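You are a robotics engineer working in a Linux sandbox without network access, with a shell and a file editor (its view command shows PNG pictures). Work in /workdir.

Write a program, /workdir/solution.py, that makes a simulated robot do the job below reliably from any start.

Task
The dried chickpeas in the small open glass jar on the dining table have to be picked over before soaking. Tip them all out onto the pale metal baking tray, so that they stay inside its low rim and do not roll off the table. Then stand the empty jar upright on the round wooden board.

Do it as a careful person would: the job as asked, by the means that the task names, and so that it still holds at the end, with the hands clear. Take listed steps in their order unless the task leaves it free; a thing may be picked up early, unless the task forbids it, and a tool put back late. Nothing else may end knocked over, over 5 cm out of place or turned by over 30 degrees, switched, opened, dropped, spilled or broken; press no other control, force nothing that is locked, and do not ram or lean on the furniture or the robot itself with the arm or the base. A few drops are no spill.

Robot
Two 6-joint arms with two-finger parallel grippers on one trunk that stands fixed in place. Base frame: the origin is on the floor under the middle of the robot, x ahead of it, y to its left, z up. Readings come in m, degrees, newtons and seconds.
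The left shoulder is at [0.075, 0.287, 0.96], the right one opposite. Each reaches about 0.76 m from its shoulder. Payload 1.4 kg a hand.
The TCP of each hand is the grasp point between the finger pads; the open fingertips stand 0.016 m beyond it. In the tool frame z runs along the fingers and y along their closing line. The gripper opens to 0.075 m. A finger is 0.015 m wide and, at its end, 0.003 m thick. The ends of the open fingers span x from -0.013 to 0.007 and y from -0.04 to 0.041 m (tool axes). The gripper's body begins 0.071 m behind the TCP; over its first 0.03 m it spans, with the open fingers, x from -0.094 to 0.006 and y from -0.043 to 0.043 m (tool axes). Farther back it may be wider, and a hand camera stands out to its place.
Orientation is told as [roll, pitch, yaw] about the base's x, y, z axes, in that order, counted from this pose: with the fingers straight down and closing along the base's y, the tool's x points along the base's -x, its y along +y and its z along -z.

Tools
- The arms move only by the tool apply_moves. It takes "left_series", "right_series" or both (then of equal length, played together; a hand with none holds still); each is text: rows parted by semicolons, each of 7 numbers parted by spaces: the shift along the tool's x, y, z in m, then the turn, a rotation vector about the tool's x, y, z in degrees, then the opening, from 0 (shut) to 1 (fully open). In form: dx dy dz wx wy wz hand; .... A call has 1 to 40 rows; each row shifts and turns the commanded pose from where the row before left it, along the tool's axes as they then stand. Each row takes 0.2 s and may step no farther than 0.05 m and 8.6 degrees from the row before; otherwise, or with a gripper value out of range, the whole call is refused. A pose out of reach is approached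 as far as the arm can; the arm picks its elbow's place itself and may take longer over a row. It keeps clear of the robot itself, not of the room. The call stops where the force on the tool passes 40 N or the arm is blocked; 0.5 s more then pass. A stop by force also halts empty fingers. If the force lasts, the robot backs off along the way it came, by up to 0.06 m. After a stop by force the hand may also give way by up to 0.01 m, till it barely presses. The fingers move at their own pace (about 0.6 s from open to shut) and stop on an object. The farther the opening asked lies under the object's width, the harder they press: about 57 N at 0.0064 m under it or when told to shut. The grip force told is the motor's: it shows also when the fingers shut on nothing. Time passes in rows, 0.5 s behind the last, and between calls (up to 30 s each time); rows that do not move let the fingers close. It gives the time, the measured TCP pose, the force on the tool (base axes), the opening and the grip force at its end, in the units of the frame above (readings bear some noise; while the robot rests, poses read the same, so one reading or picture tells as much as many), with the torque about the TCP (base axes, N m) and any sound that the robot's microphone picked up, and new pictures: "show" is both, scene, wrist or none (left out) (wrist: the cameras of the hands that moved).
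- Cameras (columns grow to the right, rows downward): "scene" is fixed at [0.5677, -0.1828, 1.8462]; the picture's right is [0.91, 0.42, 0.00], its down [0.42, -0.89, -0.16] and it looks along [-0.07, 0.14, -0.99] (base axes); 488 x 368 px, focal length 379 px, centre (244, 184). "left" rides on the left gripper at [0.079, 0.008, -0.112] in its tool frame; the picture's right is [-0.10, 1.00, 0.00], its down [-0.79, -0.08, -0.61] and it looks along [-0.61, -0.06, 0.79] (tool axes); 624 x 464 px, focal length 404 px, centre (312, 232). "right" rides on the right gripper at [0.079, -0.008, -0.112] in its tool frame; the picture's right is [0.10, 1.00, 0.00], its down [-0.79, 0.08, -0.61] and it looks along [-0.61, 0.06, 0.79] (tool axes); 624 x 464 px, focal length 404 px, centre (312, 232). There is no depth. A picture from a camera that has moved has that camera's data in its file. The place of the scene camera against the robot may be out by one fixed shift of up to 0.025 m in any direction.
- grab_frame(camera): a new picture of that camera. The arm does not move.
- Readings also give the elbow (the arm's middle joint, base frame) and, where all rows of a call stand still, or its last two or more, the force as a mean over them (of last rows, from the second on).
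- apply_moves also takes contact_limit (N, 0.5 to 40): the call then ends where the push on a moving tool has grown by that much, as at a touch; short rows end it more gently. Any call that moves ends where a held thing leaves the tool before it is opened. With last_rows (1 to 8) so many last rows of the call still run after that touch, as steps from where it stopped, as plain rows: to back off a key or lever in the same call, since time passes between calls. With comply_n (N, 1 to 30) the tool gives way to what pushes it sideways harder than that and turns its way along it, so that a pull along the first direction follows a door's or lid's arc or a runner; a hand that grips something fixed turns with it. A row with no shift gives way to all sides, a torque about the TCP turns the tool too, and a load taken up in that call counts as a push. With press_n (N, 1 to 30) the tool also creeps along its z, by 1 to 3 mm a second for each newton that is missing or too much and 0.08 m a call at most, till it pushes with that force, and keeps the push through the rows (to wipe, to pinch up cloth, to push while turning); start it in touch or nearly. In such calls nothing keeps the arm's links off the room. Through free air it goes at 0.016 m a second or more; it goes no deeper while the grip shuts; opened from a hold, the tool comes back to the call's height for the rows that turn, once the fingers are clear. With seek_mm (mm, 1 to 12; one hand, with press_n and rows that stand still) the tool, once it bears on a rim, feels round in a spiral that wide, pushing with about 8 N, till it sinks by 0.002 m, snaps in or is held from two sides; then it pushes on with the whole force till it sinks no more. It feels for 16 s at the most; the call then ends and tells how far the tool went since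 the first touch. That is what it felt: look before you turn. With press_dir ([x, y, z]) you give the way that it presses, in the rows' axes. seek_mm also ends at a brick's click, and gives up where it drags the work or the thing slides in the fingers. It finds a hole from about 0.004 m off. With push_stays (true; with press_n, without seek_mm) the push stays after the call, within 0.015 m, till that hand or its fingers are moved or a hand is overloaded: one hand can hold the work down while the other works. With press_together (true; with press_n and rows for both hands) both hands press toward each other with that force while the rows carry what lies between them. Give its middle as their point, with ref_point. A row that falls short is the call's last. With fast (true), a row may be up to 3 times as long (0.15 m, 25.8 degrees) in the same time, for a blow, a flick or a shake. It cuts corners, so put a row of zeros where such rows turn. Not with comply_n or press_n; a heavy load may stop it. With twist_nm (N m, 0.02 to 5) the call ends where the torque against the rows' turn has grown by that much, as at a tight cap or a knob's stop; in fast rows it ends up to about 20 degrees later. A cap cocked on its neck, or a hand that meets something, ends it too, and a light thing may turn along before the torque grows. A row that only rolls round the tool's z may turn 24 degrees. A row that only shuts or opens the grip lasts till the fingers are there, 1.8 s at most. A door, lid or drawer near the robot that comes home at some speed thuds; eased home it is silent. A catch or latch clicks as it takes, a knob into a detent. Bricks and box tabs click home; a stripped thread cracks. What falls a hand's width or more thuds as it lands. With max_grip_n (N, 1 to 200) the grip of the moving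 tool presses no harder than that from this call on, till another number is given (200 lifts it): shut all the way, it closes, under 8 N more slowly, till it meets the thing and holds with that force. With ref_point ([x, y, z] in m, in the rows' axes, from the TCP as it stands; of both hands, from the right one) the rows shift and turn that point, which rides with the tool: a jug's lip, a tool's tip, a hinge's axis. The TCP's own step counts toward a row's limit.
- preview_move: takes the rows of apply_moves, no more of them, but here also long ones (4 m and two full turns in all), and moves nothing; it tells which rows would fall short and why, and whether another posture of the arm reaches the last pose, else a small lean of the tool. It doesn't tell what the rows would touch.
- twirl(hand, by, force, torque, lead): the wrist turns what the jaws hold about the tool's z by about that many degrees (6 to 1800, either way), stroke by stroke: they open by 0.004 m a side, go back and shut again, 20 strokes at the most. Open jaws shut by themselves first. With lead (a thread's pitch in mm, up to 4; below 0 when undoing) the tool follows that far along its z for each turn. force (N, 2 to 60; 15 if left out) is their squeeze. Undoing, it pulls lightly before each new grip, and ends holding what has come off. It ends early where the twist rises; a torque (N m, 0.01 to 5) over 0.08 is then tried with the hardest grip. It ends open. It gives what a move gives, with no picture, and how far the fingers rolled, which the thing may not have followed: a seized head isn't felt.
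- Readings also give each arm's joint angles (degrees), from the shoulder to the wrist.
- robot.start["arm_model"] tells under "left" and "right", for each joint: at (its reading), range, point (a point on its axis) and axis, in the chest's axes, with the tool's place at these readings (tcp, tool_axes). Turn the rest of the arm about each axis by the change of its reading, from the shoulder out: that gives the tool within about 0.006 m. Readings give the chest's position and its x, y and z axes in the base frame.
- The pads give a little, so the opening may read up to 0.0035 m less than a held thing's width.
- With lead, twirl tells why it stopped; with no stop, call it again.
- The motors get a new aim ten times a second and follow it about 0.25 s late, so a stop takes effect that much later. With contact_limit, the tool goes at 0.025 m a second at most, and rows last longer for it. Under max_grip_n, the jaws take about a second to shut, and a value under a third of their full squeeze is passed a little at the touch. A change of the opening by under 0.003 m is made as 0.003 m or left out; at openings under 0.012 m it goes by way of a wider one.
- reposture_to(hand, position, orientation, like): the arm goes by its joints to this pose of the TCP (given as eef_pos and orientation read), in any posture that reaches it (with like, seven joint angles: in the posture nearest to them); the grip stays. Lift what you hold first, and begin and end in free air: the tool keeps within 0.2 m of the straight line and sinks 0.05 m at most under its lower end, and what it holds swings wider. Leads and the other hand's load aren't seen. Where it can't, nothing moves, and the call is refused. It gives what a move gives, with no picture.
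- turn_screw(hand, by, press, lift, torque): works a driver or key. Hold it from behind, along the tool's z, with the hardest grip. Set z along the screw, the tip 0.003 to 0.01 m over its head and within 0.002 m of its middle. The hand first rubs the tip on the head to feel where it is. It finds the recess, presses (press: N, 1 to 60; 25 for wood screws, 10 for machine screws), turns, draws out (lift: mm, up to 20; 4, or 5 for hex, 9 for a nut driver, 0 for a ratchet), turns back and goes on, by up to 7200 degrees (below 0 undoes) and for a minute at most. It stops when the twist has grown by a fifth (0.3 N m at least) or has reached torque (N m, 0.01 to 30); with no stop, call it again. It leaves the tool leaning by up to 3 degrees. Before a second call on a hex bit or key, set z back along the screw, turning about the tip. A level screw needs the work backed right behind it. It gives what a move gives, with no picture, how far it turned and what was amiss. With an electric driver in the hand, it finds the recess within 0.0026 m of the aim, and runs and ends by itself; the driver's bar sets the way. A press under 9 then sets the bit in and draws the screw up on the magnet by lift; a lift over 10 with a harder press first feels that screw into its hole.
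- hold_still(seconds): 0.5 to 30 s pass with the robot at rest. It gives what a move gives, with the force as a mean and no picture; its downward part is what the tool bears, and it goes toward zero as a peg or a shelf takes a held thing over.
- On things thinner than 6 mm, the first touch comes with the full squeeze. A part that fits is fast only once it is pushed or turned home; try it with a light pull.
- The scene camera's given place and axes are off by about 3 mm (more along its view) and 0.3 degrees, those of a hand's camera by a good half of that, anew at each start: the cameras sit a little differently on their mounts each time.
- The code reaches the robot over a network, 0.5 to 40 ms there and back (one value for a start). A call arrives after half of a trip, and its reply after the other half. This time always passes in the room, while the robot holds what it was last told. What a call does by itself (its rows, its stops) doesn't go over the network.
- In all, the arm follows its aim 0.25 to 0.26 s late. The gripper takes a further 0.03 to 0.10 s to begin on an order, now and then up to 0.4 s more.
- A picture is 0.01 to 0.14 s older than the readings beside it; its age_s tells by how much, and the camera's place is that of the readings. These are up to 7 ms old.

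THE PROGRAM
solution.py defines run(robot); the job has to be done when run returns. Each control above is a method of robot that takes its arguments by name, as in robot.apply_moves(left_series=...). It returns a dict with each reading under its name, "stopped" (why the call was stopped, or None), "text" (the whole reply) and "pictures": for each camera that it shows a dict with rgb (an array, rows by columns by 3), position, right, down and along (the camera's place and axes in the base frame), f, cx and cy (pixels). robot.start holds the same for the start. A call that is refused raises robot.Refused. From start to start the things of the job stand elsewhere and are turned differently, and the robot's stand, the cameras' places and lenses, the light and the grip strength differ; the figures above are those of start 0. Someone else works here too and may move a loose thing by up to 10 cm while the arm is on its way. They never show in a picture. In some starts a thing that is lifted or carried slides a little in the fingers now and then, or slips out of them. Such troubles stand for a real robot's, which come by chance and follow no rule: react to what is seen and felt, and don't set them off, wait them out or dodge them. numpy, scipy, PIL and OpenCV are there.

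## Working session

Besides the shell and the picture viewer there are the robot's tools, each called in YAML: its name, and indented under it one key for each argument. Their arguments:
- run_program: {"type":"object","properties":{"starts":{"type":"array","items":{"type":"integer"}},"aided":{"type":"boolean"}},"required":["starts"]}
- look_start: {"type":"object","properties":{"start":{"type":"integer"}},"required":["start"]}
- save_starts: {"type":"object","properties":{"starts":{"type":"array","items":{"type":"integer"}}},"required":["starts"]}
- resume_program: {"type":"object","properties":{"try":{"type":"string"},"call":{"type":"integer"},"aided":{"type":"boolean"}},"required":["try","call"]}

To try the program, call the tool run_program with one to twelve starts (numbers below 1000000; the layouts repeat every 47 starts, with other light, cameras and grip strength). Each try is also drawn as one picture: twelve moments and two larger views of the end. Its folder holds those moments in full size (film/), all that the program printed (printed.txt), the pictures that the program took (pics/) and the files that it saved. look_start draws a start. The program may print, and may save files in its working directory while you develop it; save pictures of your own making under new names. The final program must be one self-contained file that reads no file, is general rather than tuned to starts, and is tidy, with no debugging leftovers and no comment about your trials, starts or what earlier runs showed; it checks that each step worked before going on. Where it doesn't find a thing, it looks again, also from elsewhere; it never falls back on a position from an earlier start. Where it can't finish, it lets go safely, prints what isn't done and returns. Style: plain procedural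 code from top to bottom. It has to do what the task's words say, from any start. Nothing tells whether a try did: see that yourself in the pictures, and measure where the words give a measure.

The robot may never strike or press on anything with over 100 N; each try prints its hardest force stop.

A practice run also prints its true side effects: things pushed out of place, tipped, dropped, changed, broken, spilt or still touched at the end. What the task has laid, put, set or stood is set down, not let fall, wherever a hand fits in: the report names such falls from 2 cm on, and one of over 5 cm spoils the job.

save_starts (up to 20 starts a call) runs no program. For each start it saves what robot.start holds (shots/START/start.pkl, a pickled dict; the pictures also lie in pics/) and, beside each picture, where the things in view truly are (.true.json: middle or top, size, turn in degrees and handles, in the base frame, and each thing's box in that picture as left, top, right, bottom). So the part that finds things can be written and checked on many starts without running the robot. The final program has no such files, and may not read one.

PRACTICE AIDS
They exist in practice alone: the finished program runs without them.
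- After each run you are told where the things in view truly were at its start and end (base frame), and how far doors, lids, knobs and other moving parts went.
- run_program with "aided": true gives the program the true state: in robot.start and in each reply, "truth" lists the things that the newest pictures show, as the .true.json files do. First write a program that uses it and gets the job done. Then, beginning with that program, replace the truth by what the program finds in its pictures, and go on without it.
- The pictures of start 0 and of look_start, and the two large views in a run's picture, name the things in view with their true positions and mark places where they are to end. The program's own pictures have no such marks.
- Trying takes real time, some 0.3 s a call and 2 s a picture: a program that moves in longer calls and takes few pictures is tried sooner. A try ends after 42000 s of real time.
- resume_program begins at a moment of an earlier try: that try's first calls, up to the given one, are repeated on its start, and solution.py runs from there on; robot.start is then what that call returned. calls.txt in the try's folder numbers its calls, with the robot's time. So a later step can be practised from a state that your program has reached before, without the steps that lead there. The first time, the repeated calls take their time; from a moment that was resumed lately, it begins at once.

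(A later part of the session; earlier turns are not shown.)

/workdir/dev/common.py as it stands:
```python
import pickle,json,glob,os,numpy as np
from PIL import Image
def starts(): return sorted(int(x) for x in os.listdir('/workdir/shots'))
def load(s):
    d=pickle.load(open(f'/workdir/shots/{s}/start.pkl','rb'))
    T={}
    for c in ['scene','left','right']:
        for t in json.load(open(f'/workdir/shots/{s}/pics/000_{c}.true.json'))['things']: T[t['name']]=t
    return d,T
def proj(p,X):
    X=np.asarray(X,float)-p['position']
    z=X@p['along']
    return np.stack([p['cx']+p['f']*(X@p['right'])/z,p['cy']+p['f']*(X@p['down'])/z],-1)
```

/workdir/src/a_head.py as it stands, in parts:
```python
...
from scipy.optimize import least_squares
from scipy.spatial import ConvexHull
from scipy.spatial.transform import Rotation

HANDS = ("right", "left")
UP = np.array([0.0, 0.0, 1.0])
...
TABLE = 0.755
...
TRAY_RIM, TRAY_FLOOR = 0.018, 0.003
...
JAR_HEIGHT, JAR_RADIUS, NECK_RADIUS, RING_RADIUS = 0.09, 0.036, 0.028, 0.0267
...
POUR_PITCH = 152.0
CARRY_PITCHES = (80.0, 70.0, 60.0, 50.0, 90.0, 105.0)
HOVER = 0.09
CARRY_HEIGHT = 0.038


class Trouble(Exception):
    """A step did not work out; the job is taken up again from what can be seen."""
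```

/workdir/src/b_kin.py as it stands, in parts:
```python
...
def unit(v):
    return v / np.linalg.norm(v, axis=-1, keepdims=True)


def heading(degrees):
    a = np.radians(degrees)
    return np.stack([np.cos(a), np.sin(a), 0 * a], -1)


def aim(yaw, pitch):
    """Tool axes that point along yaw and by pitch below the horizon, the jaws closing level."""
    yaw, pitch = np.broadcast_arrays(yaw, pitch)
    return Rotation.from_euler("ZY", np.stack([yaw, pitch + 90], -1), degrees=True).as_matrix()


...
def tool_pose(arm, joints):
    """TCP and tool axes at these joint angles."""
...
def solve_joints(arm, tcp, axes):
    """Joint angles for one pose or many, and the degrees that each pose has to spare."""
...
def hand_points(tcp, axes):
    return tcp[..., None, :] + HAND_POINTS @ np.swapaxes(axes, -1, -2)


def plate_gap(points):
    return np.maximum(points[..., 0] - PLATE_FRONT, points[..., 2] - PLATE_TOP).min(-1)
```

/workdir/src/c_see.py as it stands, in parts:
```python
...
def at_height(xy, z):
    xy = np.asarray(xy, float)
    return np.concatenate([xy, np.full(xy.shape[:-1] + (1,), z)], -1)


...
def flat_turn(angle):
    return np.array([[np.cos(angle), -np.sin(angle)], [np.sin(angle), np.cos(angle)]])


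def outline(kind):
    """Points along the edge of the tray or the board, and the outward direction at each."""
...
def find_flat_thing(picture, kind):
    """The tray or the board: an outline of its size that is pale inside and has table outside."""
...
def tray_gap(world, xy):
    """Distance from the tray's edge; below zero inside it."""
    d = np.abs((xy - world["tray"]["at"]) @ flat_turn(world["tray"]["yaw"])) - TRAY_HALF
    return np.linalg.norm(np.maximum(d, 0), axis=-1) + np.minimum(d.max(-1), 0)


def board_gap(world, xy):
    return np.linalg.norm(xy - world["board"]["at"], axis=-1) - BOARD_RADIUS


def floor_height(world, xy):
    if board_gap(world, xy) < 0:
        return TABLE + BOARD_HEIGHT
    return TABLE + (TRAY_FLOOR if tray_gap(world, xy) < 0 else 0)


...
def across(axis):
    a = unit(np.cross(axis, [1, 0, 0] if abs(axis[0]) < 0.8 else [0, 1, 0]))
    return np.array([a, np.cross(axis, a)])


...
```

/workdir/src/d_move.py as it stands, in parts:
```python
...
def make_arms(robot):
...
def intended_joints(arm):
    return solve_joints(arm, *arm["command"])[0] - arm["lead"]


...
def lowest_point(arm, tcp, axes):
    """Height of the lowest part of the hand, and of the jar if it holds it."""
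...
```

View /tmp/m.png

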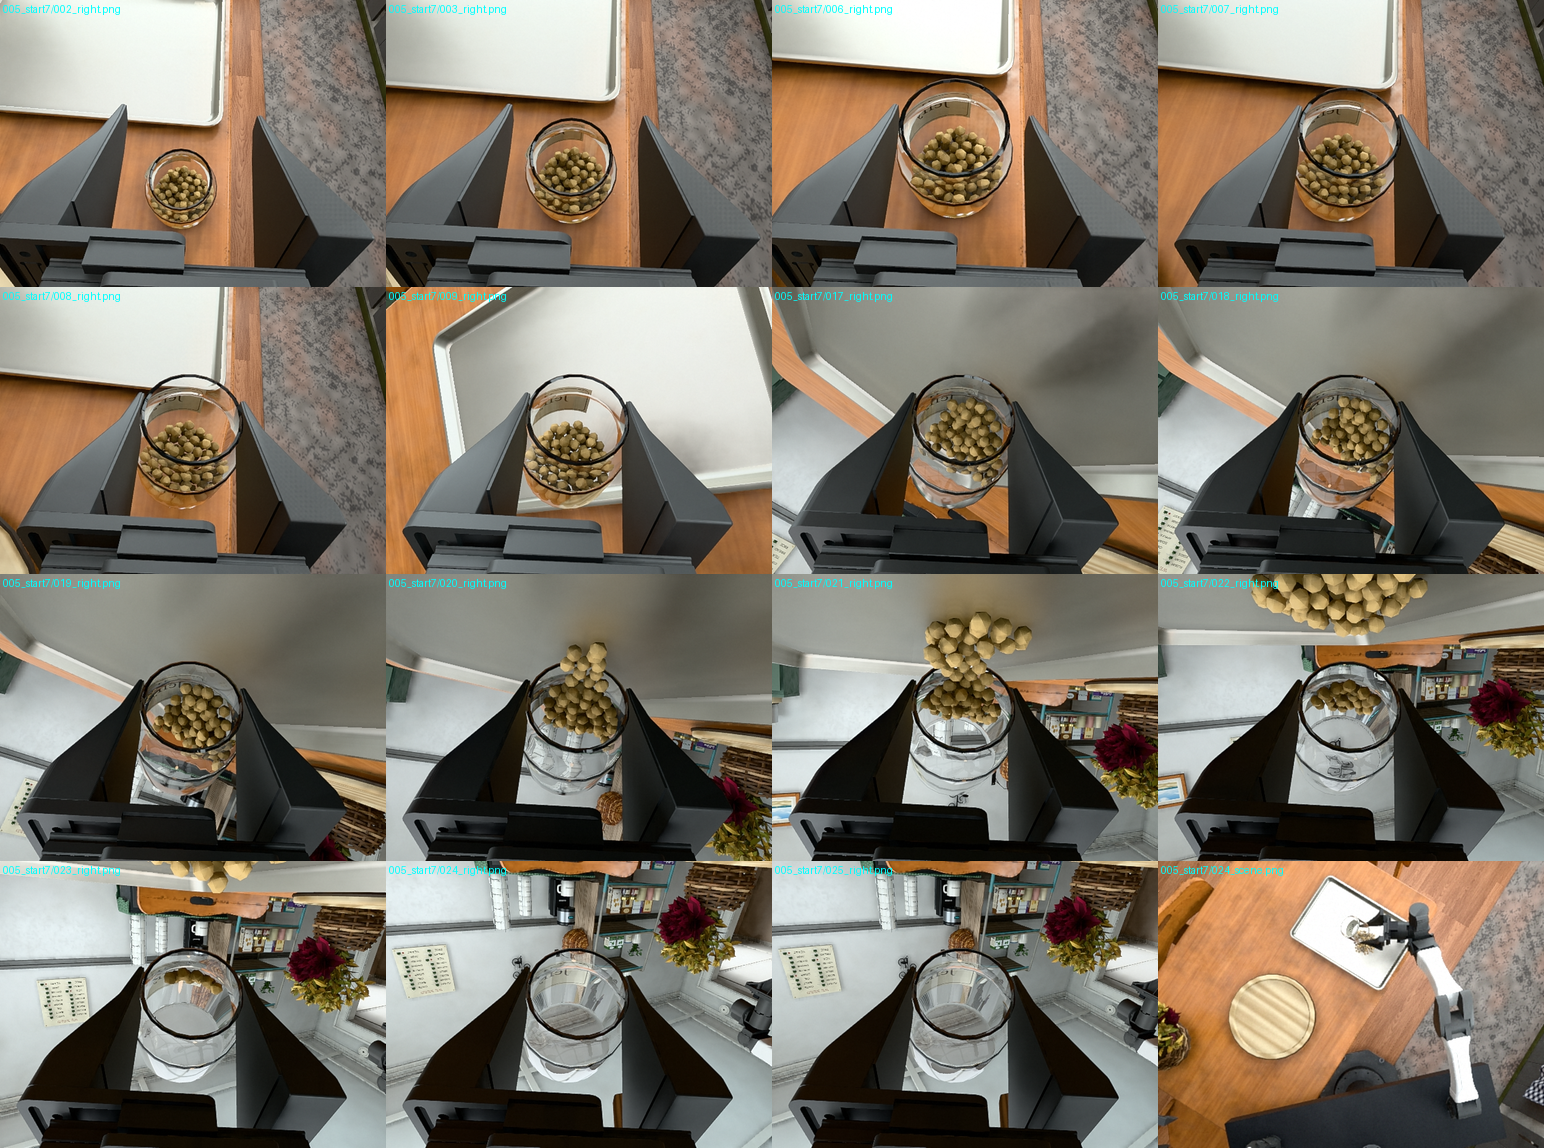

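View /workdir/runs/005_start7/film.png

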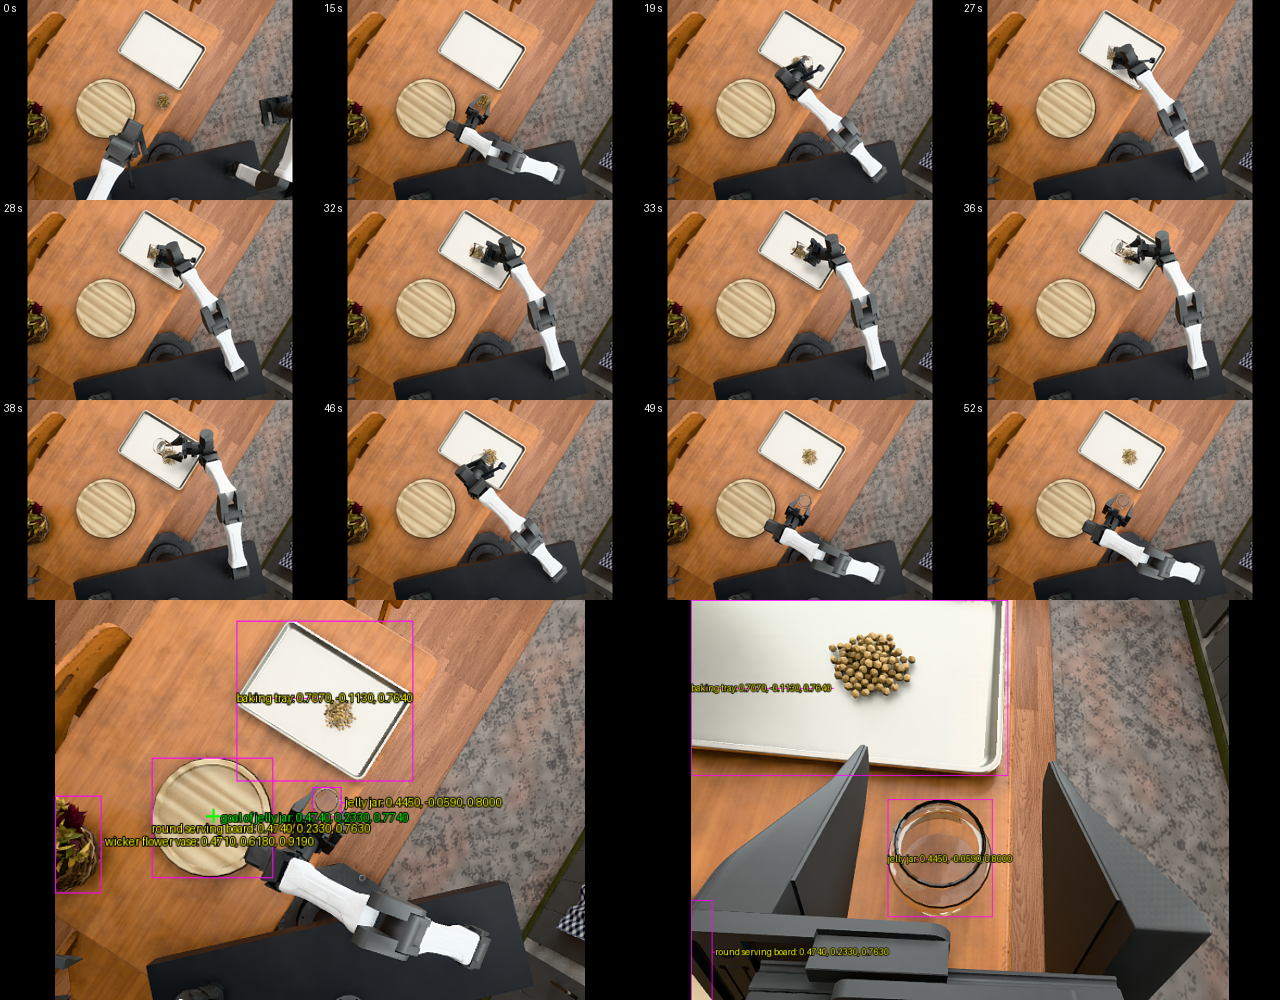

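```bash
cd /workdir && cat > src/e_plan.py <<'EOF'


# ---------------------------------------------------------------- choosing grips, places and the pour

def seat(pitch):
    """Where the mouth of the held jar is to lie, in tool axes."""
    level = np.cos(np.radians(pitch))
    return aim(0, pitch).T @ [-0.008 * level, 0, 0.001 + 0.002 * abs(level)]


def way_back(axes, pitch):
    """The direction from which the open hand comes, so that the jar stays in its camera's view."""
    return UP if pitch > 90 else -axes[..., 2]


def best_grip(arm, foot, pitch, side=0):
    """The best yaw to hold a jar that stands at foot (one or many), and its merit: usable above zero."""
    if pitch == POUR_PITCH:
        offsets = np.concatenate([s * np.arange(70, 141, 5) for s in ([side] if side else [1, -1])])
        dislike = 1.5 * (offsets < 0)
    else:
        offsets = np.arange(-90, 91, 15)
        dislike = np.abs(offsets) / 15 + (100 - pitch if pitch < 80 else pitch - 80) / 8
    out = foot[..., :2] - arm["base"]
    yaws = np.degrees(np.arctan2(out[..., 1], out[..., 0]))[..., None] + offsets
    axes = aim(yaws.ravel(), pitch).reshape(yaws.shape + (3, 3))
    tcp = foot[..., None, :] + JAR_HEIGHT * UP - axes @ seat(pitch)
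    spare = np.min([solve_joints(arm, tcp + lift, axes)[1] - need for lift, need in
                    ((0, 6), (CARRY_HEIGHT * UP, 4), (HOVER * way_back(axes, pitch), 0))], 0)
    spare = np.minimum(spare, 500 * (plate_gap(hand_points(tcp, axes)) - 0.02))
    merit = np.where(spare > 0, np.minimum(spare, 15) / (1 + dislike / 8), spare)
    return np.take_along_axis(yaws, merit.argmax(-1)[..., None], -1)[..., 0], merit.max(-1)


def best_carry(arms, start, goal):
    """Merit, hand and pitch of the best way to carry the jar; one of start and goal may be many places."""
    ways = [(hand, pitch) for hand in HANDS for pitch in CARRY_PITCHES]
    merits = np.array([np.minimum(best_grip(arms[hand], start, pitch)[1], best_grip(arms[hand], goal, pitch)[1])
                       for hand, pitch in ways])
    return (merits.max(0), *ways[merits.reshape(len(ways), -1).max(1).argmax()])


def foot_at(world, xy):
    return at_height(xy, floor_height(world, xy))


def free_places(world):
    """Bare places on the table, between things that have stood on it, and the room around each."""
    grid = PLAN[::4, ::4].reshape(-1, 2)
    hull = ConvexHull(np.vstack(world["table"])).equations
    inside = -(grid @ hull[:, :2].T + hull[:, 2]).max(1)
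    room = np.min([inside + 0.012, tray_gap(world, grid), board_gap(world, grid)], 0) - JAR_RADIUS
    return at_height(grid[room > 0.015], TABLE), room[room > 0.015]


def best_place(places, room, merit):
    if not len(places) or merit.max() <= 0:
        raise Trouble("there is no free place on the table that the hands can use")
    return places[np.argmax(np.clip(merit, 0, 8) * np.minimum(room, 0.05) + 1e-3 * merit * (merit > 0))]


def landing_spots(arm, world):
    """Spots for the peas, well inside the tray, the best first."""
    grid = PLAN[::2, ::2].reshape(-1, 2)
    margin, reach = -tray_gap(world, grid), np.linalg.norm(grid - arm["base"], axis=1)
    spots = []
    for limit in np.arange(0.56, 0.75, 0.02):
        score = np.minimum(margin, 0.12) - 0.1 * np.linalg.norm(grid - world["tray"]["at"], axis=1)
        i = np.argmax(np.where(reach < limit, score, -1))
        if margin[i] > 0.04:
            spots.append((min(margin[i], 0.11) - 0.5 * max(reach[i] - 0.6, 0), tuple(grid[i])))
    return [np.array(spot) for _, spot in sorted(set(spots), reverse=True)]


def pour_poses(arm, world, spot, tilt):
    """All poses in reach that tilt the jar so far, with its lip as low over the spot as is safe."""
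    flow, lean = (a.ravel() for a in np.meshgrid(np.arange(-180, 180, 5.0), np.arange(-180, 180, 5.0)))
    jar = Rotation.from_euler("ZYZ", np.stack([flow, tilt + 0 * flow, -lean], 1), degrees=True).as_matrix()
    held = np.vstack([across(arm["jar_axis"]), arm["jar_axis"]])
    lip = at_height(spot - 0.02 * heading(flow)[:, :2], 0)
    lip[:, :2] -= unit(spot - arm["base"]) * 0.001 * max(90 - tilt, 0)
    axes = jar @ held
    tcp = lip - np.einsum("nij,nj->ni", jar, NECK_RADIUS * heading(lean) + held @ arm["mouth"])
    points = hand_points(tcp, axes)
    floor = TABLE + np.where(tray_gap(world, points[..., :2]) < -0.04, TRAY_FLOOR, TRAY_RIM)
    height = np.maximum((floor + HAND_CLEARANCE - points[..., 2]).max(1),
                        TABLE + JAR_CLEARANCE + 0.0008 * max(100 - tilt, 0) - lowest_point(arm, tcp, axes))
    joints, spare = solve_joints(arm, tcp + height[:, None] * UP, axes)
    usable = (spare > 5) & (plate_gap(points + height[:, None, None] * UP) > 0.02)
    return joints[usable], height[usable] - TABLE


def plan_pour(arm, world):
    """Joint angles for each of the tilts: a smooth chain of poses that keeps the peas' fall short."""
    for spot in landing_spots(arm, world):
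        layers, links = [intended_joints(arm)[None]], []
        cost = np.zeros(1)
        for tilt in TILTS:
            joints, fall = pour_poses(arm, world, spot, tilt)
            if not len(joints):
                break
            steps = cdist(joints, layers[-1], "sqeuclidean") / (1e3 if links else 1e4) + cost
            links.append(steps.argmin(1))
            layers.append(joints)
            cost = steps.min(1) + fall * (100 if 85 < tilt < 150 else 20)
        else:
            i, path = cost.argmin(), []
            for joints, link in zip(layers[::-1], links[::-1]):
                path.insert(0, joints[i])
                i = link[i]
            if np.abs(np.diff(path, axis=0)).max() < 30:
                return np.array(path)
    raise Trouble("the tray is out of the arm's reach")
EOF
python3 - <<'EOF'
import re
p='/workdir/src/a_head.py'; s=open(p).read()
s=s.replace("from scipy.spatial import ConvexHull\n","from scipy.spatial import ConvexHull\nfrom scipy.spatial.distance import cdist\n")
s=s.replace("CARRY_HEIGHT = 0.038\n","CARRY_HEIGHT = 0.038\nTILTS = np.arange(40, 161, 7.5)\nHAND_CLEARANCE, JAR_CLEARANCE = 0.022, 0.02\n")
open(p,'w').write(s)
p='/workdir/src/b_kin.py'; s=open(p).read()
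s=s.replace('''    return Rotation.from_euler("ZY", np.stack([yaw, pitch + 90], -1), degrees=True).as_matrix()''','''    return Rotation.from_euler("ZY", np.stack([yaw, pitch + 90], -1), degrees=True).as_matrix()''')
open(p,'w').write(s)
EOF
cat > dev/build.sh <<'EOF'
#!/bin/bash
# build.sh [dev] -> solution.py
cd /workdir
python3 - "$@" <<'PY'
import glob,sys
parts=[open(f).read().strip('\n') for f in sorted(glob.glob('src/*.py'))]
if len(sys.argv)>1: parts+=[open('dev/%s.py'%a).read().strip('\n') for a in sys.argv[1:]]
open('solution.py','w').write('\n\n\n'.join(parts)+'\n')
PY
EOF
chmod +x dev/build.sh
cat > dev/src.py <<'EOF'
import glob
for f in sorted(glob.glob('/workdir/src/*.py')): exec(compile(open(f).read(),f,'exec'))
from common import starts,load
np.set_printoptions(precision=3,suppress=True,linewidth=190)
class FakeRobot:
    def __init__(s,d): s.start=d
EOF
cat > dev/t_plan.py <<'EOF'
from src import *
import time,sys
for s in range(47):
    d,T=load(s); arms=make_arms(FakeRobot(d)); pic=d['pictures']['scene']
    world={k:find_flat_thing(pic,k) for k in('tray','board')}
    jar=np.array(T['jelly jar']['centre'][:2])
    world['table']=[outline(k)[0]@flat_turn(world[k]['yaw']).T+world[k]['at'] for k in('tray','board')]+[jar+JAR_RADIUS*heading(np.arange(0,360,30))[:,:2]]
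    R=arms['right']; foot=foot_at(world,jar); t=time.time()
    yaw,m=best_grip(R,foot,POUR_PITCH); msg='%2d jar %s pour %.0f m %.1f'%(s,jar,yaw,m)
    goal=foot_at(world,world['board']['at'])
    if m<=3:
        P,room=free_places(world)
        mer=np.minimum(best_carry(arms,foot,P)[0],best_grip(R,P,POUR_PITCH)[1])
        try:
            st=best_place(P,room,mer); i=np.argmin(np.abs(P-st).sum(1)); msg+=' ST %s room %.3f m %.1f by %s'%(st[:2],room[i],mer[i],best_carry(arms,foot,st)[1:]); foot=st; yaw,m=best_grip(R,foot,POUR_PITCH)
        except Trouble as e: msg+=' NOSTATION'
    c=best_carry(arms,foot,goal); msg+=' carry %.1f %s %s'%c
    axes=aim(yaw,POUR_PITCH); R['opening']=0;R['mouth']=seat(POUR_PITCH);R['jar_axis']=axes.T@UP;R['command']=(foot+.13*UP,axes)
    try:
        path=plan_pour(R,world); P=[tool_pose(R,q) for q in path]; mouth=np.array([p+r@R['mouth'] for p,r in P])
        msg+=' | margin %.3f reach %.2f fall %s step %.0f first %.0f'%(-tray_gap(world,mouth[11,:2]),np.linalg.norm(mouth[11,:2]-R['base']),((mouth[[9,11,13,14,16],2]-TABLE)*1000).round(),np.abs(np.diff(path,axis=0)).max(),np.abs(path[0]-intended_joints(R)).max())
    except Trouble as e: msg+=' NOPOUR'
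    print(msg,'%.1fs'%(time.time()-t),flush=True)
EOF
cd dev && python3 t_plan.py
```

```text
 0 jar [ 0.523 -0.089] pour 129 m 15.0 carry 8.4 left 50.0 | margin 0.113 reach 0.62 fall [ 47.  77. 109. 123. 151.] step 15 first 31 0.5s
 1 jar [0.283 0.061] pour -47 m 12.6 carry 13.3 left 80.0 | margin 0.126 reach 0.60 fall [ 47.  74. 102. 118. 136.] step 18 first 37 0.5s
 2 jar [ 0.372 -0.043] pour -66 m 12.6 carry 15.0 left 80.0 | margin 0.132 reach 0.60 fall [ 47.  62.  94. 108. 136.] step 18 first 37 0.5s
 3 jar [0.368 0.033] pour -58 m 12.6 carry 15.0 left 80.0 | margin 0.126 reach 0.60 fall [ 47.  77. 106. 122. 150.] step 16 first 29 0.5s
 4 jar [ 0.371 -0.035] pour -65 m 12.6 carry 15.0 left 80.0 | margin 0.126 reach 0.60 fall [ 47.  63.  95. 108. 136.] step 18 first 42 0.5s
 5 jar [0.359 0.034] pour -57 m 12.6 carry 15.0 left 80.0 | margin 0.110 reach 0.60 fall [ 47.  77. 109. 123. 151.] step 14 first 28 0.5s
 6 jar [0.407 0.014] pour 147 m 15.0 carry 15.0 left 80.0 | margin 0.105 reach 0.62 fall [ 47.  77. 109. 123. 151.] step 15 first 30 0.5s
 7 jar [ 0.443 -0.059] pour 137 m 15.0 carry 10.0 left 70.0 | margin 0.116 reach 0.60 fall [ 47.  77. 109. 123. 151.] step 14 first 27 0.5s
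 8 jar [ 0.391 -0.101] pour 136 m 15.0 carry 10.2 left 70.0 | margin 0.135 reach 0.60 fall [ 47.  74. 102. 118. 136.] step 18 first 40 0.5s
 9 jar [0.324 0.055] pour -52 m 12.6 carry 15.0 left 80.0 | margin 0.122 reach 0.60 fall [ 47.  77. 107. 122. 150.] step 15 first 33 0.5s
10 jar [ 0.484 -0.07 ] pour 133 m 15.0 carry 9.2 left 60.0 | margin 0.113 reach 0.66 fall [ 55.  77. 109. 123. 151.] step 14 first 28 0.5s
11 jar [0.379 0.025] pour -59 m 12.6 carry 15.0 left 80.0 | margin 0.110 reach 0.60 fall [ 47.  77. 109. 123. 151.] step 14 first 27 0.5s
12 jar [0.514 0.03 ] pour 146 m 6.6 carry 9.2 left 60.0 | margin 0.130 reach 0.60 fall [ 47.  74. 106. 120. 150.] step 18 first 22 0.5s
13 jar [0.389 0.133] pour -57 m 12.6 carry 8.4 left 50.0 NOPOUR 0.5s
14 jar [ 0.573 -0.041] pour 142 m 3.4 carry 6.5 left 50.0 | margin 0.101 reach 0.62 fall [ 47.  77. 109. 123. 151.] step 16 first 25 0.5s
15 jar [ 0.424 -0.068] pour 138 m 15.0 carry 10.2 left 70.0 | margin 0.125 reach 0.60 fall [ 47.  74. 106. 122. 150.] step 19 first 37 0.5s
16 jar [0.385 0.062] pour -57 m 12.6 carry 15.0 left 80.0 | margin 0.107 reach 0.62 fall [ 47.  77. 109. 123. 151.] step 15 first 26 0.5s
17 jar [ 0.419 -0.02 ] pour 143 m 15.0 carry 11.6 left 80.0 | margin 0.119 reach 0.62 fall [ 47.  77. 109. 123. 151.] step 15 first 35 0.5s
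18 jar [0.554 0.089] pour -82 m -16.3 ST [0.48  0.058] room 0.041 m 9.2 by ('left', 60.0) carry 10.2 left 80.0 | margin 0.110 reach 0.60 fall [ 47.  77. 109. 123. 151.] step 14 first 24 0.5s
19 jar [0.357 0.08 ] pour -53 m 12.6 carry 15.0 left 80.0 | margin 0.117 reach 0.62 fall [ 47.  77. 109. 123. 151.] step 15 first 29 0.5s
20 jar [ 0.229 -0.196] pour -63 m 0.4 ST [ 0.272 -0.358] room 0.058 m 10.7 by ('right', 90.0) carry 7.9 right 80.0 NOPOUR 0.5s
21 jar [0.356 0.076] pour -53 m 12.6 carry 15.0 left 80.0 | margin 0.118 reach 0.62 fall [ 47.  77. 109. 122. 151.] step 15 first 29 0.5s
22 jar [ 0.464 -0.085] pour 133 m 15.0 carry 9.2 left 60.0 | margin 0.113 reach 0.60 fall [ 47.  77. 109. 123. 151.] step 15 first 27 0.5s
23 jar [ 0.455 -0.093] pour 133 m 15.0 carry 9.2 left 60.0 | margin 0.108 reach 0.60 fall [ 47.  77. 109. 123. 151.] step 14 first 28 0.5s
24 jar [0.392 0.068] pour -57 m 12.6 carry 12.8 left 80.0 | margin 0.112 reach 0.64 fall [ 47.  77. 109. 123. 151.] step 19 first 32 0.5s
25 jar [ 0.383 -0.012] pour -63 m 12.6 carry 15.0 left 80.0 | margin 0.111 reach 0.60 fall [ 47.  77. 109. 123. 151.] step 14 first 25 0.5s
26 jar [0.396 0.   ] pour 147 m 13.3 carry 15.0 left 80.0 | margin 0.113 reach 0.60 fall [ 47.  77. 109. 123. 151.] step 14 first 34 0.5s
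27 jar [ 0.464 -0.076] pour 134 m 15.0 carry 9.2 left 60.0 | margin 0.115 reach 0.64 fall [ 47.  77. 109. 123. 151.] step 19 first 32 0.5s
28 jar [ 0.575 -0.032] pour 143 m 3.0 carry 7.8 left 50.0 | margin 0.120 reach 0.64 fall [ 47.  77. 109. 123. 151.] step 19 first 31 0.5s
29 jar [ 0.372 -0.021] pour -63 m 12.6 carry 12.5 left 80.0 | margin 0.110 reach 0.62 fall [ 47.  77. 109. 123. 151.] step 15 first 34 0.5s
30 jar [ 0.474 -0.011] pour 140 m 15.0 carry 10.2 left 70.0 | margin 0.106 reach 0.64 fall [ 50.  77. 109. 123. 151.] step 14 first 31 0.5s
31 jar [ 0.339 -0.042] pour -57 m 12.6 carry 15.0 left 80.0 | margin 0.128 reach 0.60 fall [ 47.  62.  94. 108. 136.] step 18 first 43 0.5s
32 jar [ 0.346 -0.055] pour -59 m 12.6 carry 15.0 left 80.0 | margin 0.129 reach 0.60 fall [ 47.  64. 100. 118. 136.] step 18 first 44 0.5s
33 jar [0.315 0.043] pour -52 m 12.6 carry 15.0 left 80.0 | margin 0.113 reach 0.60 fall [ 47.  77. 109. 123. 151.] step 14 first 34 0.5s
34 jar [ 0.379 -0.024] pour -64 m 12.6 carry 15.0 left 80.0 | margin 0.109 reach 0.60 fall [ 47.  77. 109. 123. 151.] step 14 first 28 0.4s
35 jar [0.463 0.025] pour 149 m 15.0 carry 10.2 left 70.0 | margin 0.108 reach 0.62 fall [ 47.  77. 109. 123. 151.] step 15 first 27 0.5s
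36 jar [ 0.322 -0.044] pour -56 m 12.6 carry 15.0 left 80.0 | margin 0.129 reach 0.60 fall [ 47.  64. 100. 109. 136.] step 18 first 42 0.5s
37 jar [ 0.42  -0.033] pour 142 m 15.0 carry 10.2 left 70.0 | margin 0.110 reach 0.60 fall [ 47.  77. 109. 123. 151.] step 14 first 33 0.5s
38 jar [ 0.411 -0.023] pour 143 m 15.0 carry 12.9 left 80.0 | margin 0.121 reach 0.60 fall [ 47.  64. 102. 111. 137.] step 18 first 27 0.5s
39 jar [0.344 0.003] pour -58 m 12.6 carry 15.0 left 80.0 | margin 0.108 reach 0.60 fall [ 47.  77. 109. 123. 151.] step 14 first 30 0.5s
40 jar [ 0.337 -0.009] pour -59 m 12.6 carry 15.0 left 80.0 | margin 0.128 reach 0.60 fall [ 47.  62.  94. 108. 136.] step 18 first 43 0.5s
41 jar [0.404 0.154] pour 168 m 3.7 carry 7.9 left 50.0 NOPOUR 0.5s
42 jar [ 0.449 -0.097] pour 133 m 15.0 carry 9.2 left 60.0 | margin 0.124 reach 0.60 fall [ 47.  77. 109. 123. 151.] step 14 first 28 0.5s
43 jar [0.358 0.064] pour -54 m 12.6 carry 15.0 left 80.0 | margin 0.106 reach 0.62 fall [ 47.  77. 109. 123. 151.] step 15 first 28 0.5s
44 jar [ 0.213 -0.229] pour -45 m -7.4 ST [ 0.272 -0.31 ] room 0.054 m 5.8 by ('right', 90.0) carry 7.9 right 80.0 NOPOUR 0.5s
45 jar [0.392 0.033] pour -60 m 12.6 carry 15.0 left 80.0 | margin 0.106 reach 0.62 fall [ 47.  77. 109. 123. 151.] step 15 first 26 0.4s
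46 jar [ 0.52  -0.068] pour 137 m 15.0 carry 8.4 left 50.0 | margin 0.107 reach 0.62 fall [ 47.  77. 109. 123. 151.] step 15 first 26 0.4s
```

```bash
cd /workdir/dev && cat > t_plan2.py <<'EOF'
from src import *
import time,sys
for s in (13,20,44,7):
    d,T=load(s); arms=make_arms(FakeRobot(d)); pic=d['pictures']['scene']
    world={k:find_flat_thing(pic,k) for k in('tray','board')}
    R=arms['right']; axes=aim(0,POUR_PITCH); R['opening']=0;R['mouth']=seat(POUR_PITCH);R['jar_axis']=axes.T@UP
    c=world['tray']['at']; u=unit(c-R['base']); print(s,'tray',c,np.degrees(world['tray']['yaw']),np.linalg.norm(c-R['base']))
    for r in np.arange(.40,.70,.04):
        spot=R['base']+u*r
        out=[pour_poses(R,world,spot,t) for t in TILTS]
        print('  r %.2f margin %.3f'%(r,-tray_gap(world,spot)),[len(o[0]) for o in out],[int(o[1].min()*1000) if len(o[0]) else -1 for o in out[7:]])
EOF
python3 t_plan2.py
```

```text
13 tray [ 0.561 -0.242] 0.023958270850106517 0.5048531576520483
  r 0.40 margin 0.091 [926, 963, 1086, 1115, 1115, 1085, 1069, 1029, 971, 907, 828, 741, 634, 493, 203, 0, 0] [32, 22, 20, 34, 53, 69, 87, 105, -1, -1]
  r 0.44 margin 0.128 [782, 807, 864, 996, 1053, 1047, 1042, 1015, 975, 923, 856, 786, 683, 556, 329, 14, 0] [32, 22, 20, 31, 50, 69, 83, 102, 122, -1]
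  r 0.48 margin 0.132 [656, 669, 696, 786, 922, 975, 1000, 999, 978, 933, 881, 814, 721, 604, 401, 76, 0] [32, 22, 20, 20, 39, 56, 74, 91, 107, -1]
  r 0.52 margin 0.133 [527, 522, 554, 623, 724, 848, 922, 948, 949, 929, 891, 838, 769, 670, 501, 199, 0] [32, 22, 20, 20, 38, 56, 74, 91, 107, -1]
  r 0.56 margin 0.129 [385, 392, 437, 496, 600, 684, 757, 875, 910, 912, 893, 865, 812, 728, 608, 414, 0] [32, 22, 20, 20, 38, 56, 74, 91, 107, -1]
  r 0.60 margin 0.100 [256, 282, 322, 382, 499, 595, 643, 696, 819, 874, 876, 861, 837, 787, 714, 574, 285] [32, 22, 20, 20, 38, 56, 74, 91, 107, 126]
  r 0.64 margin 0.061 [139, 175, 216, 281, 408, 511, 552, 578, 645, 751, 800, 829, 824, 819, 791, 725, 569] [37, 31, 28, 27, 38, 56, 74, 91, 107, 126]
  r 0.68 margin 0.021 [54, 88, 130, 193, 333, 453, 500, 518, 525, 542, 627, 717, 754, 777, 780, 755, 703] [52, 51, 49, 37, 38, 56, 74, 91, 107, 126]
20 tray [ 0.366 -0.594] 0.06373395330647985 0.42440349764623253
  r 0.40 margin 0.118 [725, 802, 931, 993, 1011, 1010, 977, 937, 876, 790, 703, 615, 508, 318, 98, 0, 0] [32, 22, 20, 20, 38, 56, 74, 106, -1, -1]
  r 0.44 margin 0.124 [758, 781, 823, 949, 997, 1002, 1010, 998, 956, 900, 831, 758, 649, 510, 184, 9, 0] [32, 22, 20, 20, 38, 56, 74, 91, 122, -1]
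  r 0.48 margin 0.096 [647, 651, 685, 767, 911, 976, 1001, 1002, 975, 932, 878, 810, 722, 596, 391, 61, 0] [32, 22, 20, 20, 38, 56, 74, 91, 107, -1]
  r 0.52 margin 0.069 [528, 517, 555, 620, 721, 850, 924, 951, 948, 927, 888, 837, 768, 664, 499, 193, 0] [32, 22, 20, 21, 38, 56, 74, 91, 107, -1]
  r 0.56 margin 0.041 [386, 394, 431, 495, 602, 683, 759, 872, 910, 912, 894, 863, 808, 726, 610, 414, 0] [32, 29, 28, 27, 38, 56, 74, 91, 107, -1]
  r 0.60 margin 0.013 [258, 282, 320, 382, 499, 592, 648, 699, 821, 871, 877, 862, 843, 791, 722, 582, 299] [32, 29, 28, 31, 38, 56, 74, 91, 107, 126]
  r 0.64 margin -0.015 [143, 174, 218, 280, 408, 512, 551, 586, 648, 753, 803, 821, 831, 833, 809, 742, 591] [51, 46, 35, 35, 38, 56, 74, 91, 107, 126]
  r 0.68 margin -0.042 [57, 89, 130, 191, 334, 452, 503, 516, 531, 546, 625, 723, 762, 780, 791, 771, 738] [53, 51, 49, 37, 38, 56, 74, 91, 120, 137]
44 tray [ 0.357 -0.535] -0.03969433480311145 0.3789531828769992
  r 0.40 margin 0.122 [871, 915, 1040, 1068, 1067, 1044, 1025, 996, 939, 877, 798, 705, 587, 405, 105, 0, 0] [32, 22, 20, 20, 38, 56, 74, 91, -1, -1]
  r 0.44 margin 0.097 [769, 793, 850, 977, 1047, 1047, 1041, 1016, 974, 919, 845, 768, 664, 522, 243, 2, 0] [32, 22, 20, 20, 38, 56, 74, 91, 122, -1]
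  r 0.48 margin 0.072 [656, 669, 695, 785, 921, 975, 1001, 999, 977, 930, 876, 806, 718, 600, 389, 65, 0] [32, 22, 20, 21, 38, 56, 74, 91, 107, -1]
  r 0.52 margin 0.047 [528, 522, 554, 623, 724, 848, 920, 946, 948, 926, 889, 837, 769, 669, 498, 198, 0] [32, 23, 23, 27, 38, 56, 74, 91, 107, -1]
  r 0.56 margin 0.023 [386, 392, 436, 497, 598, 685, 760, 872, 911, 912, 897, 864, 812, 729, 613, 418, 0] [32, 29, 28, 35, 38, 56, 74, 91, 107, -1]
  r 0.60 margin -0.002 [257, 281, 322, 382, 497, 595, 644, 696, 827, 873, 877, 864, 846, 799, 729, 595, 313] [44, 35, 35, 35, 38, 56, 74, 91, 107, 126]
  r 0.64 margin -0.029 [139, 173, 216, 279, 407, 512, 556, 586, 648, 754, 804, 834, 835, 836, 814, 754, 610] [51, 46, 35, 35, 38, 56, 74, 91, 120, 137]
  r 0.68 margin -0.066 [53, 89, 130, 193, 333, 454, 505, 527, 531, 551, 630, 720, 764, 783, 795, 770, 737] [53, 51, 49, 37, 51, 71, 89, 106, 122, 141]
7 tray [ 0.708 -0.099] 44.9658750646226 0.6782781809226245
  r 0.40 margin -0.051 [931, 962, 1087, 1123, 1112, 1088, 1062, 1025, 969, 905, 827, 740, 632, 485, 198, 0, 0] [36, 35, 35, 35, 53, 71, 89, 106, -1, -1]
  r 0.44 margin -0.016 [781, 817, 857, 993, 1050, 1047, 1043, 1014, 986, 925, 861, 790, 684, 554, 323, 14, 0] [36, 35, 35, 35, 53, 71, 89, 106, 122, -1]
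  r 0.48 margin 0.020 [670, 675, 703, 783, 922, 978, 1004, 1003, 986, 940, 888, 825, 733, 623, 439, 100, 0] [32, 29, 28, 35, 53, 71, 89, 106, 122, -1]
  r 0.52 margin 0.055 [522, 524, 558, 627, 719, 853, 927, 952, 957, 936, 902, 854, 794, 683, 524, 290, 0] [32, 22, 20, 34, 53, 71, 89, 106, 122, -1]
  r 0.56 margin 0.080 [386, 400, 438, 495, 603, 686, 762, 877, 913, 919, 898, 864, 824, 746, 627, 446, 0] [32, 22, 20, 34, 53, 71, 89, 106, 122, -1]
  r 0.60 margin 0.099 [254, 274, 327, 382, 495, 597, 644, 697, 818, 874, 876, 869, 858, 812, 738, 614, 343] [32, 22, 20, 29, 48, 69, 86, 105, 117, 141]
  r 0.64 margin 0.117 [139, 180, 217, 275, 408, 514, 550, 589, 641, 754, 806, 833, 831, 822, 800, 732, 583] [37, 31, 20, 20, 40, 61, 78, 91, 107, 126]
  r 0.68 margin 0.134 [56, 92, 132, 197, 329, 449, 502, 520, 530, 551, 634, 718, 756, 778, 782, 753, 707] [39, 36, 32, 22, 38, 56, 74, 91, 107, 126]
```

```bash
cd /workdir && python3 - <<'EOF'
p='src/e_plan.py'; s=open(p).read()
a=s.index("def landing_spots"); b=s.index("def pour_poses")
s=s[:a]+'''def landing_spots(arm, world):
    """Spots for the peas, well inside the tray and at several distances from the arm, the best first."""
    grid = PLAN[::2, ::2].reshape(-1, 2)
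    margin, reach = -tray_gap(world, grid), np.linalg.norm(grid - arm["base"], axis=1)
    score = (np.minimum(margin, 0.115) - 0.05 * np.linalg.norm(grid - world["tray"]["at"], axis=1)
             - 0.5 * np.maximum(reach - 0.62, 0) - 0.3 * np.maximum(0.54 - reach, 0))
    best = [np.argmax(np.where(np.abs(reach - r) < 0.01, score, -1)) for r in np.arange(0.42, 0.75, 0.02)]
    return [grid[i] for i in sorted(best, key=lambda i: -score[i]) if margin[i] > 0.04]


'''+s[b:]
a=s.index("def plan_pour")
s=s[:a]+'''def chain_poses(arm, world, spot, tilts):
    """Joint angles for each tilt: the smoothest chain of poses that keeps the peas' fall short, or None."""
    layers, links, cost = [intended_joints(arm)[None]], [], np.zeros(1)
    for tilt in tilts:
        joints, fall = pour_poses(arm, world, spot, tilt)
        if not len(joints):
            return None
        steps = cdist(joints, layers[-1], "sqeuclidean") / (1e3 if links else 1e4) + cost
        links.append(steps.argmin(1))
        layers.append(joints)
        cost = steps.min(1) + fall * (100 if 85 < tilt < 150 else 20)
    i, path = cost.argmin(), []
    for joints, link in zip(layers[::-1], links[::-1]):
        path.insert(0, joints[i])
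        i = link[i]
    return np.array(path) if np.abs(np.diff(path, axis=0)).max() < 28 else None


def plan_pour(arm, world):
    for tilts in (TILTS, TILTS[:-1]):
        for spot in landing_spots(arm, world):
            path = chain_poses(arm, world, spot, tilts)
            if path is not None:
                return path
    raise Trouble("the tray is out of the arm's reach")
'''
s=s.replace("(spare > 5) &","(spare > 4) &")
open(p,'w').write(s)
p='src/a_head.py'; s=open(p).read()
s=s.replace("np.arange(40, 161, 7.5)","np.arange(40, 155, 7.5)")
open(p,'w').write(s)
p='dev/t_plan.py'; s=open(p).read()
s=s.replace("[9,11,13,14,16]","[9,11,13,14,-1]").replace("for s in range(47):","for s in map(int,sys.argv[1:]) if len(sys.argv)>1 else range(47):").replace("msg+=' | margin","msg+=' n %d'%len(path)+' | margin")
open(p,'w').write(s)
EOF
cd dev && python3 t_plan.py 0 1 2 7 10 13 18 20 24 28 41 44
```

```text
 0 jar [ 0.523 -0.089] pour 129 m 15.0 carry 8.4 left 50.0 n 16 | margin 0.122 reach 0.63 fall [ 47.  77. 109. 123. 137.] step 16 first 29 0.5s
 1 jar [0.283 0.061] pour -47 m 12.6 carry 13.3 left 80.0 n 16 | margin 0.118 reach 0.62 fall [ 47.  63.  94. 108. 121.] step 18 first 36 0.5s
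 2 jar [ 0.372 -0.043] pour -66 m 12.6 carry 15.0 left 80.0 n 16 | margin 0.133 reach 0.61 fall [ 47.  62.  94. 108. 121.] step 18 first 37 0.5s
 7 jar [ 0.443 -0.059] pour 137 m 15.0 carry 10.0 left 70.0 n 16 | margin 0.125 reach 0.62 fall [ 47.  74. 106. 120. 136.] step 17 first 29 0.5s
10 jar [ 0.484 -0.07 ] pour 133 m 15.0 carry 9.2 left 60.0 n 16 | margin 0.118 reach 0.67 fall [ 55.  77. 109. 123. 137.] step 14 first 28 0.5s
13 jar [0.389 0.133] pour -57 m 12.6 carry 8.4 left 50.0 n 16 | margin 0.130 reach 0.55 fall [ 47.  62.  94. 108. 121.] step 15 first 47 0.5s
18 jar [0.554 0.089] pour -82 m -16.3 ST [0.48  0.058] room 0.041 m 9.2 by ('left', 60.0) carry 10.2 left 80.0 n 16 | margin 0.126 reach 0.62 fall [ 47.  77. 109. 123. 137.] step 15 first 31 0.5s
20 jar [ 0.229 -0.196] pour -63 m 0.4 ST [ 0.272 -0.358] room 0.058 m 10.7 by ('right', 90.0) carry 7.9 right 80.0 n 16 | margin 0.114 reach 0.50 fall [ 47.  62.  94. 108. 121.] step 15 first 45 0.5s
24 jar [0.392 0.068] pour -57 m 12.6 carry 12.8 left 80.0 n 16 | margin 0.117 reach 0.65 fall [ 50.  77. 109. 123. 137.] step 16 first 32 0.5s
28 jar [ 0.575 -0.032] pour 143 m 3.0 carry 7.8 left 50.0 n 16 | margin 0.113 reach 0.63 fall [ 47.  77. 109. 123. 137.] step 15 first 26 0.4s
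41 jar [0.404 0.154] pour 168 m 3.7 carry 7.9 left 50.0 n 16 | margin 0.130 reach 0.55 fall [ 47.  62.  94. 108. 121.] step 15 first 45 0.5s
44 jar [ 0.213 -0.229] pour -45 m -7.4 ST [ 0.272 -0.31 ] room 0.054 m 5.8 by ('right', 90.0) carry 7.9 right 80.0 n 16 | margin 0.115 reach 0.45 fall [ 47.  62.  94. 108. 122.] step 19 first 49 0.6s
```

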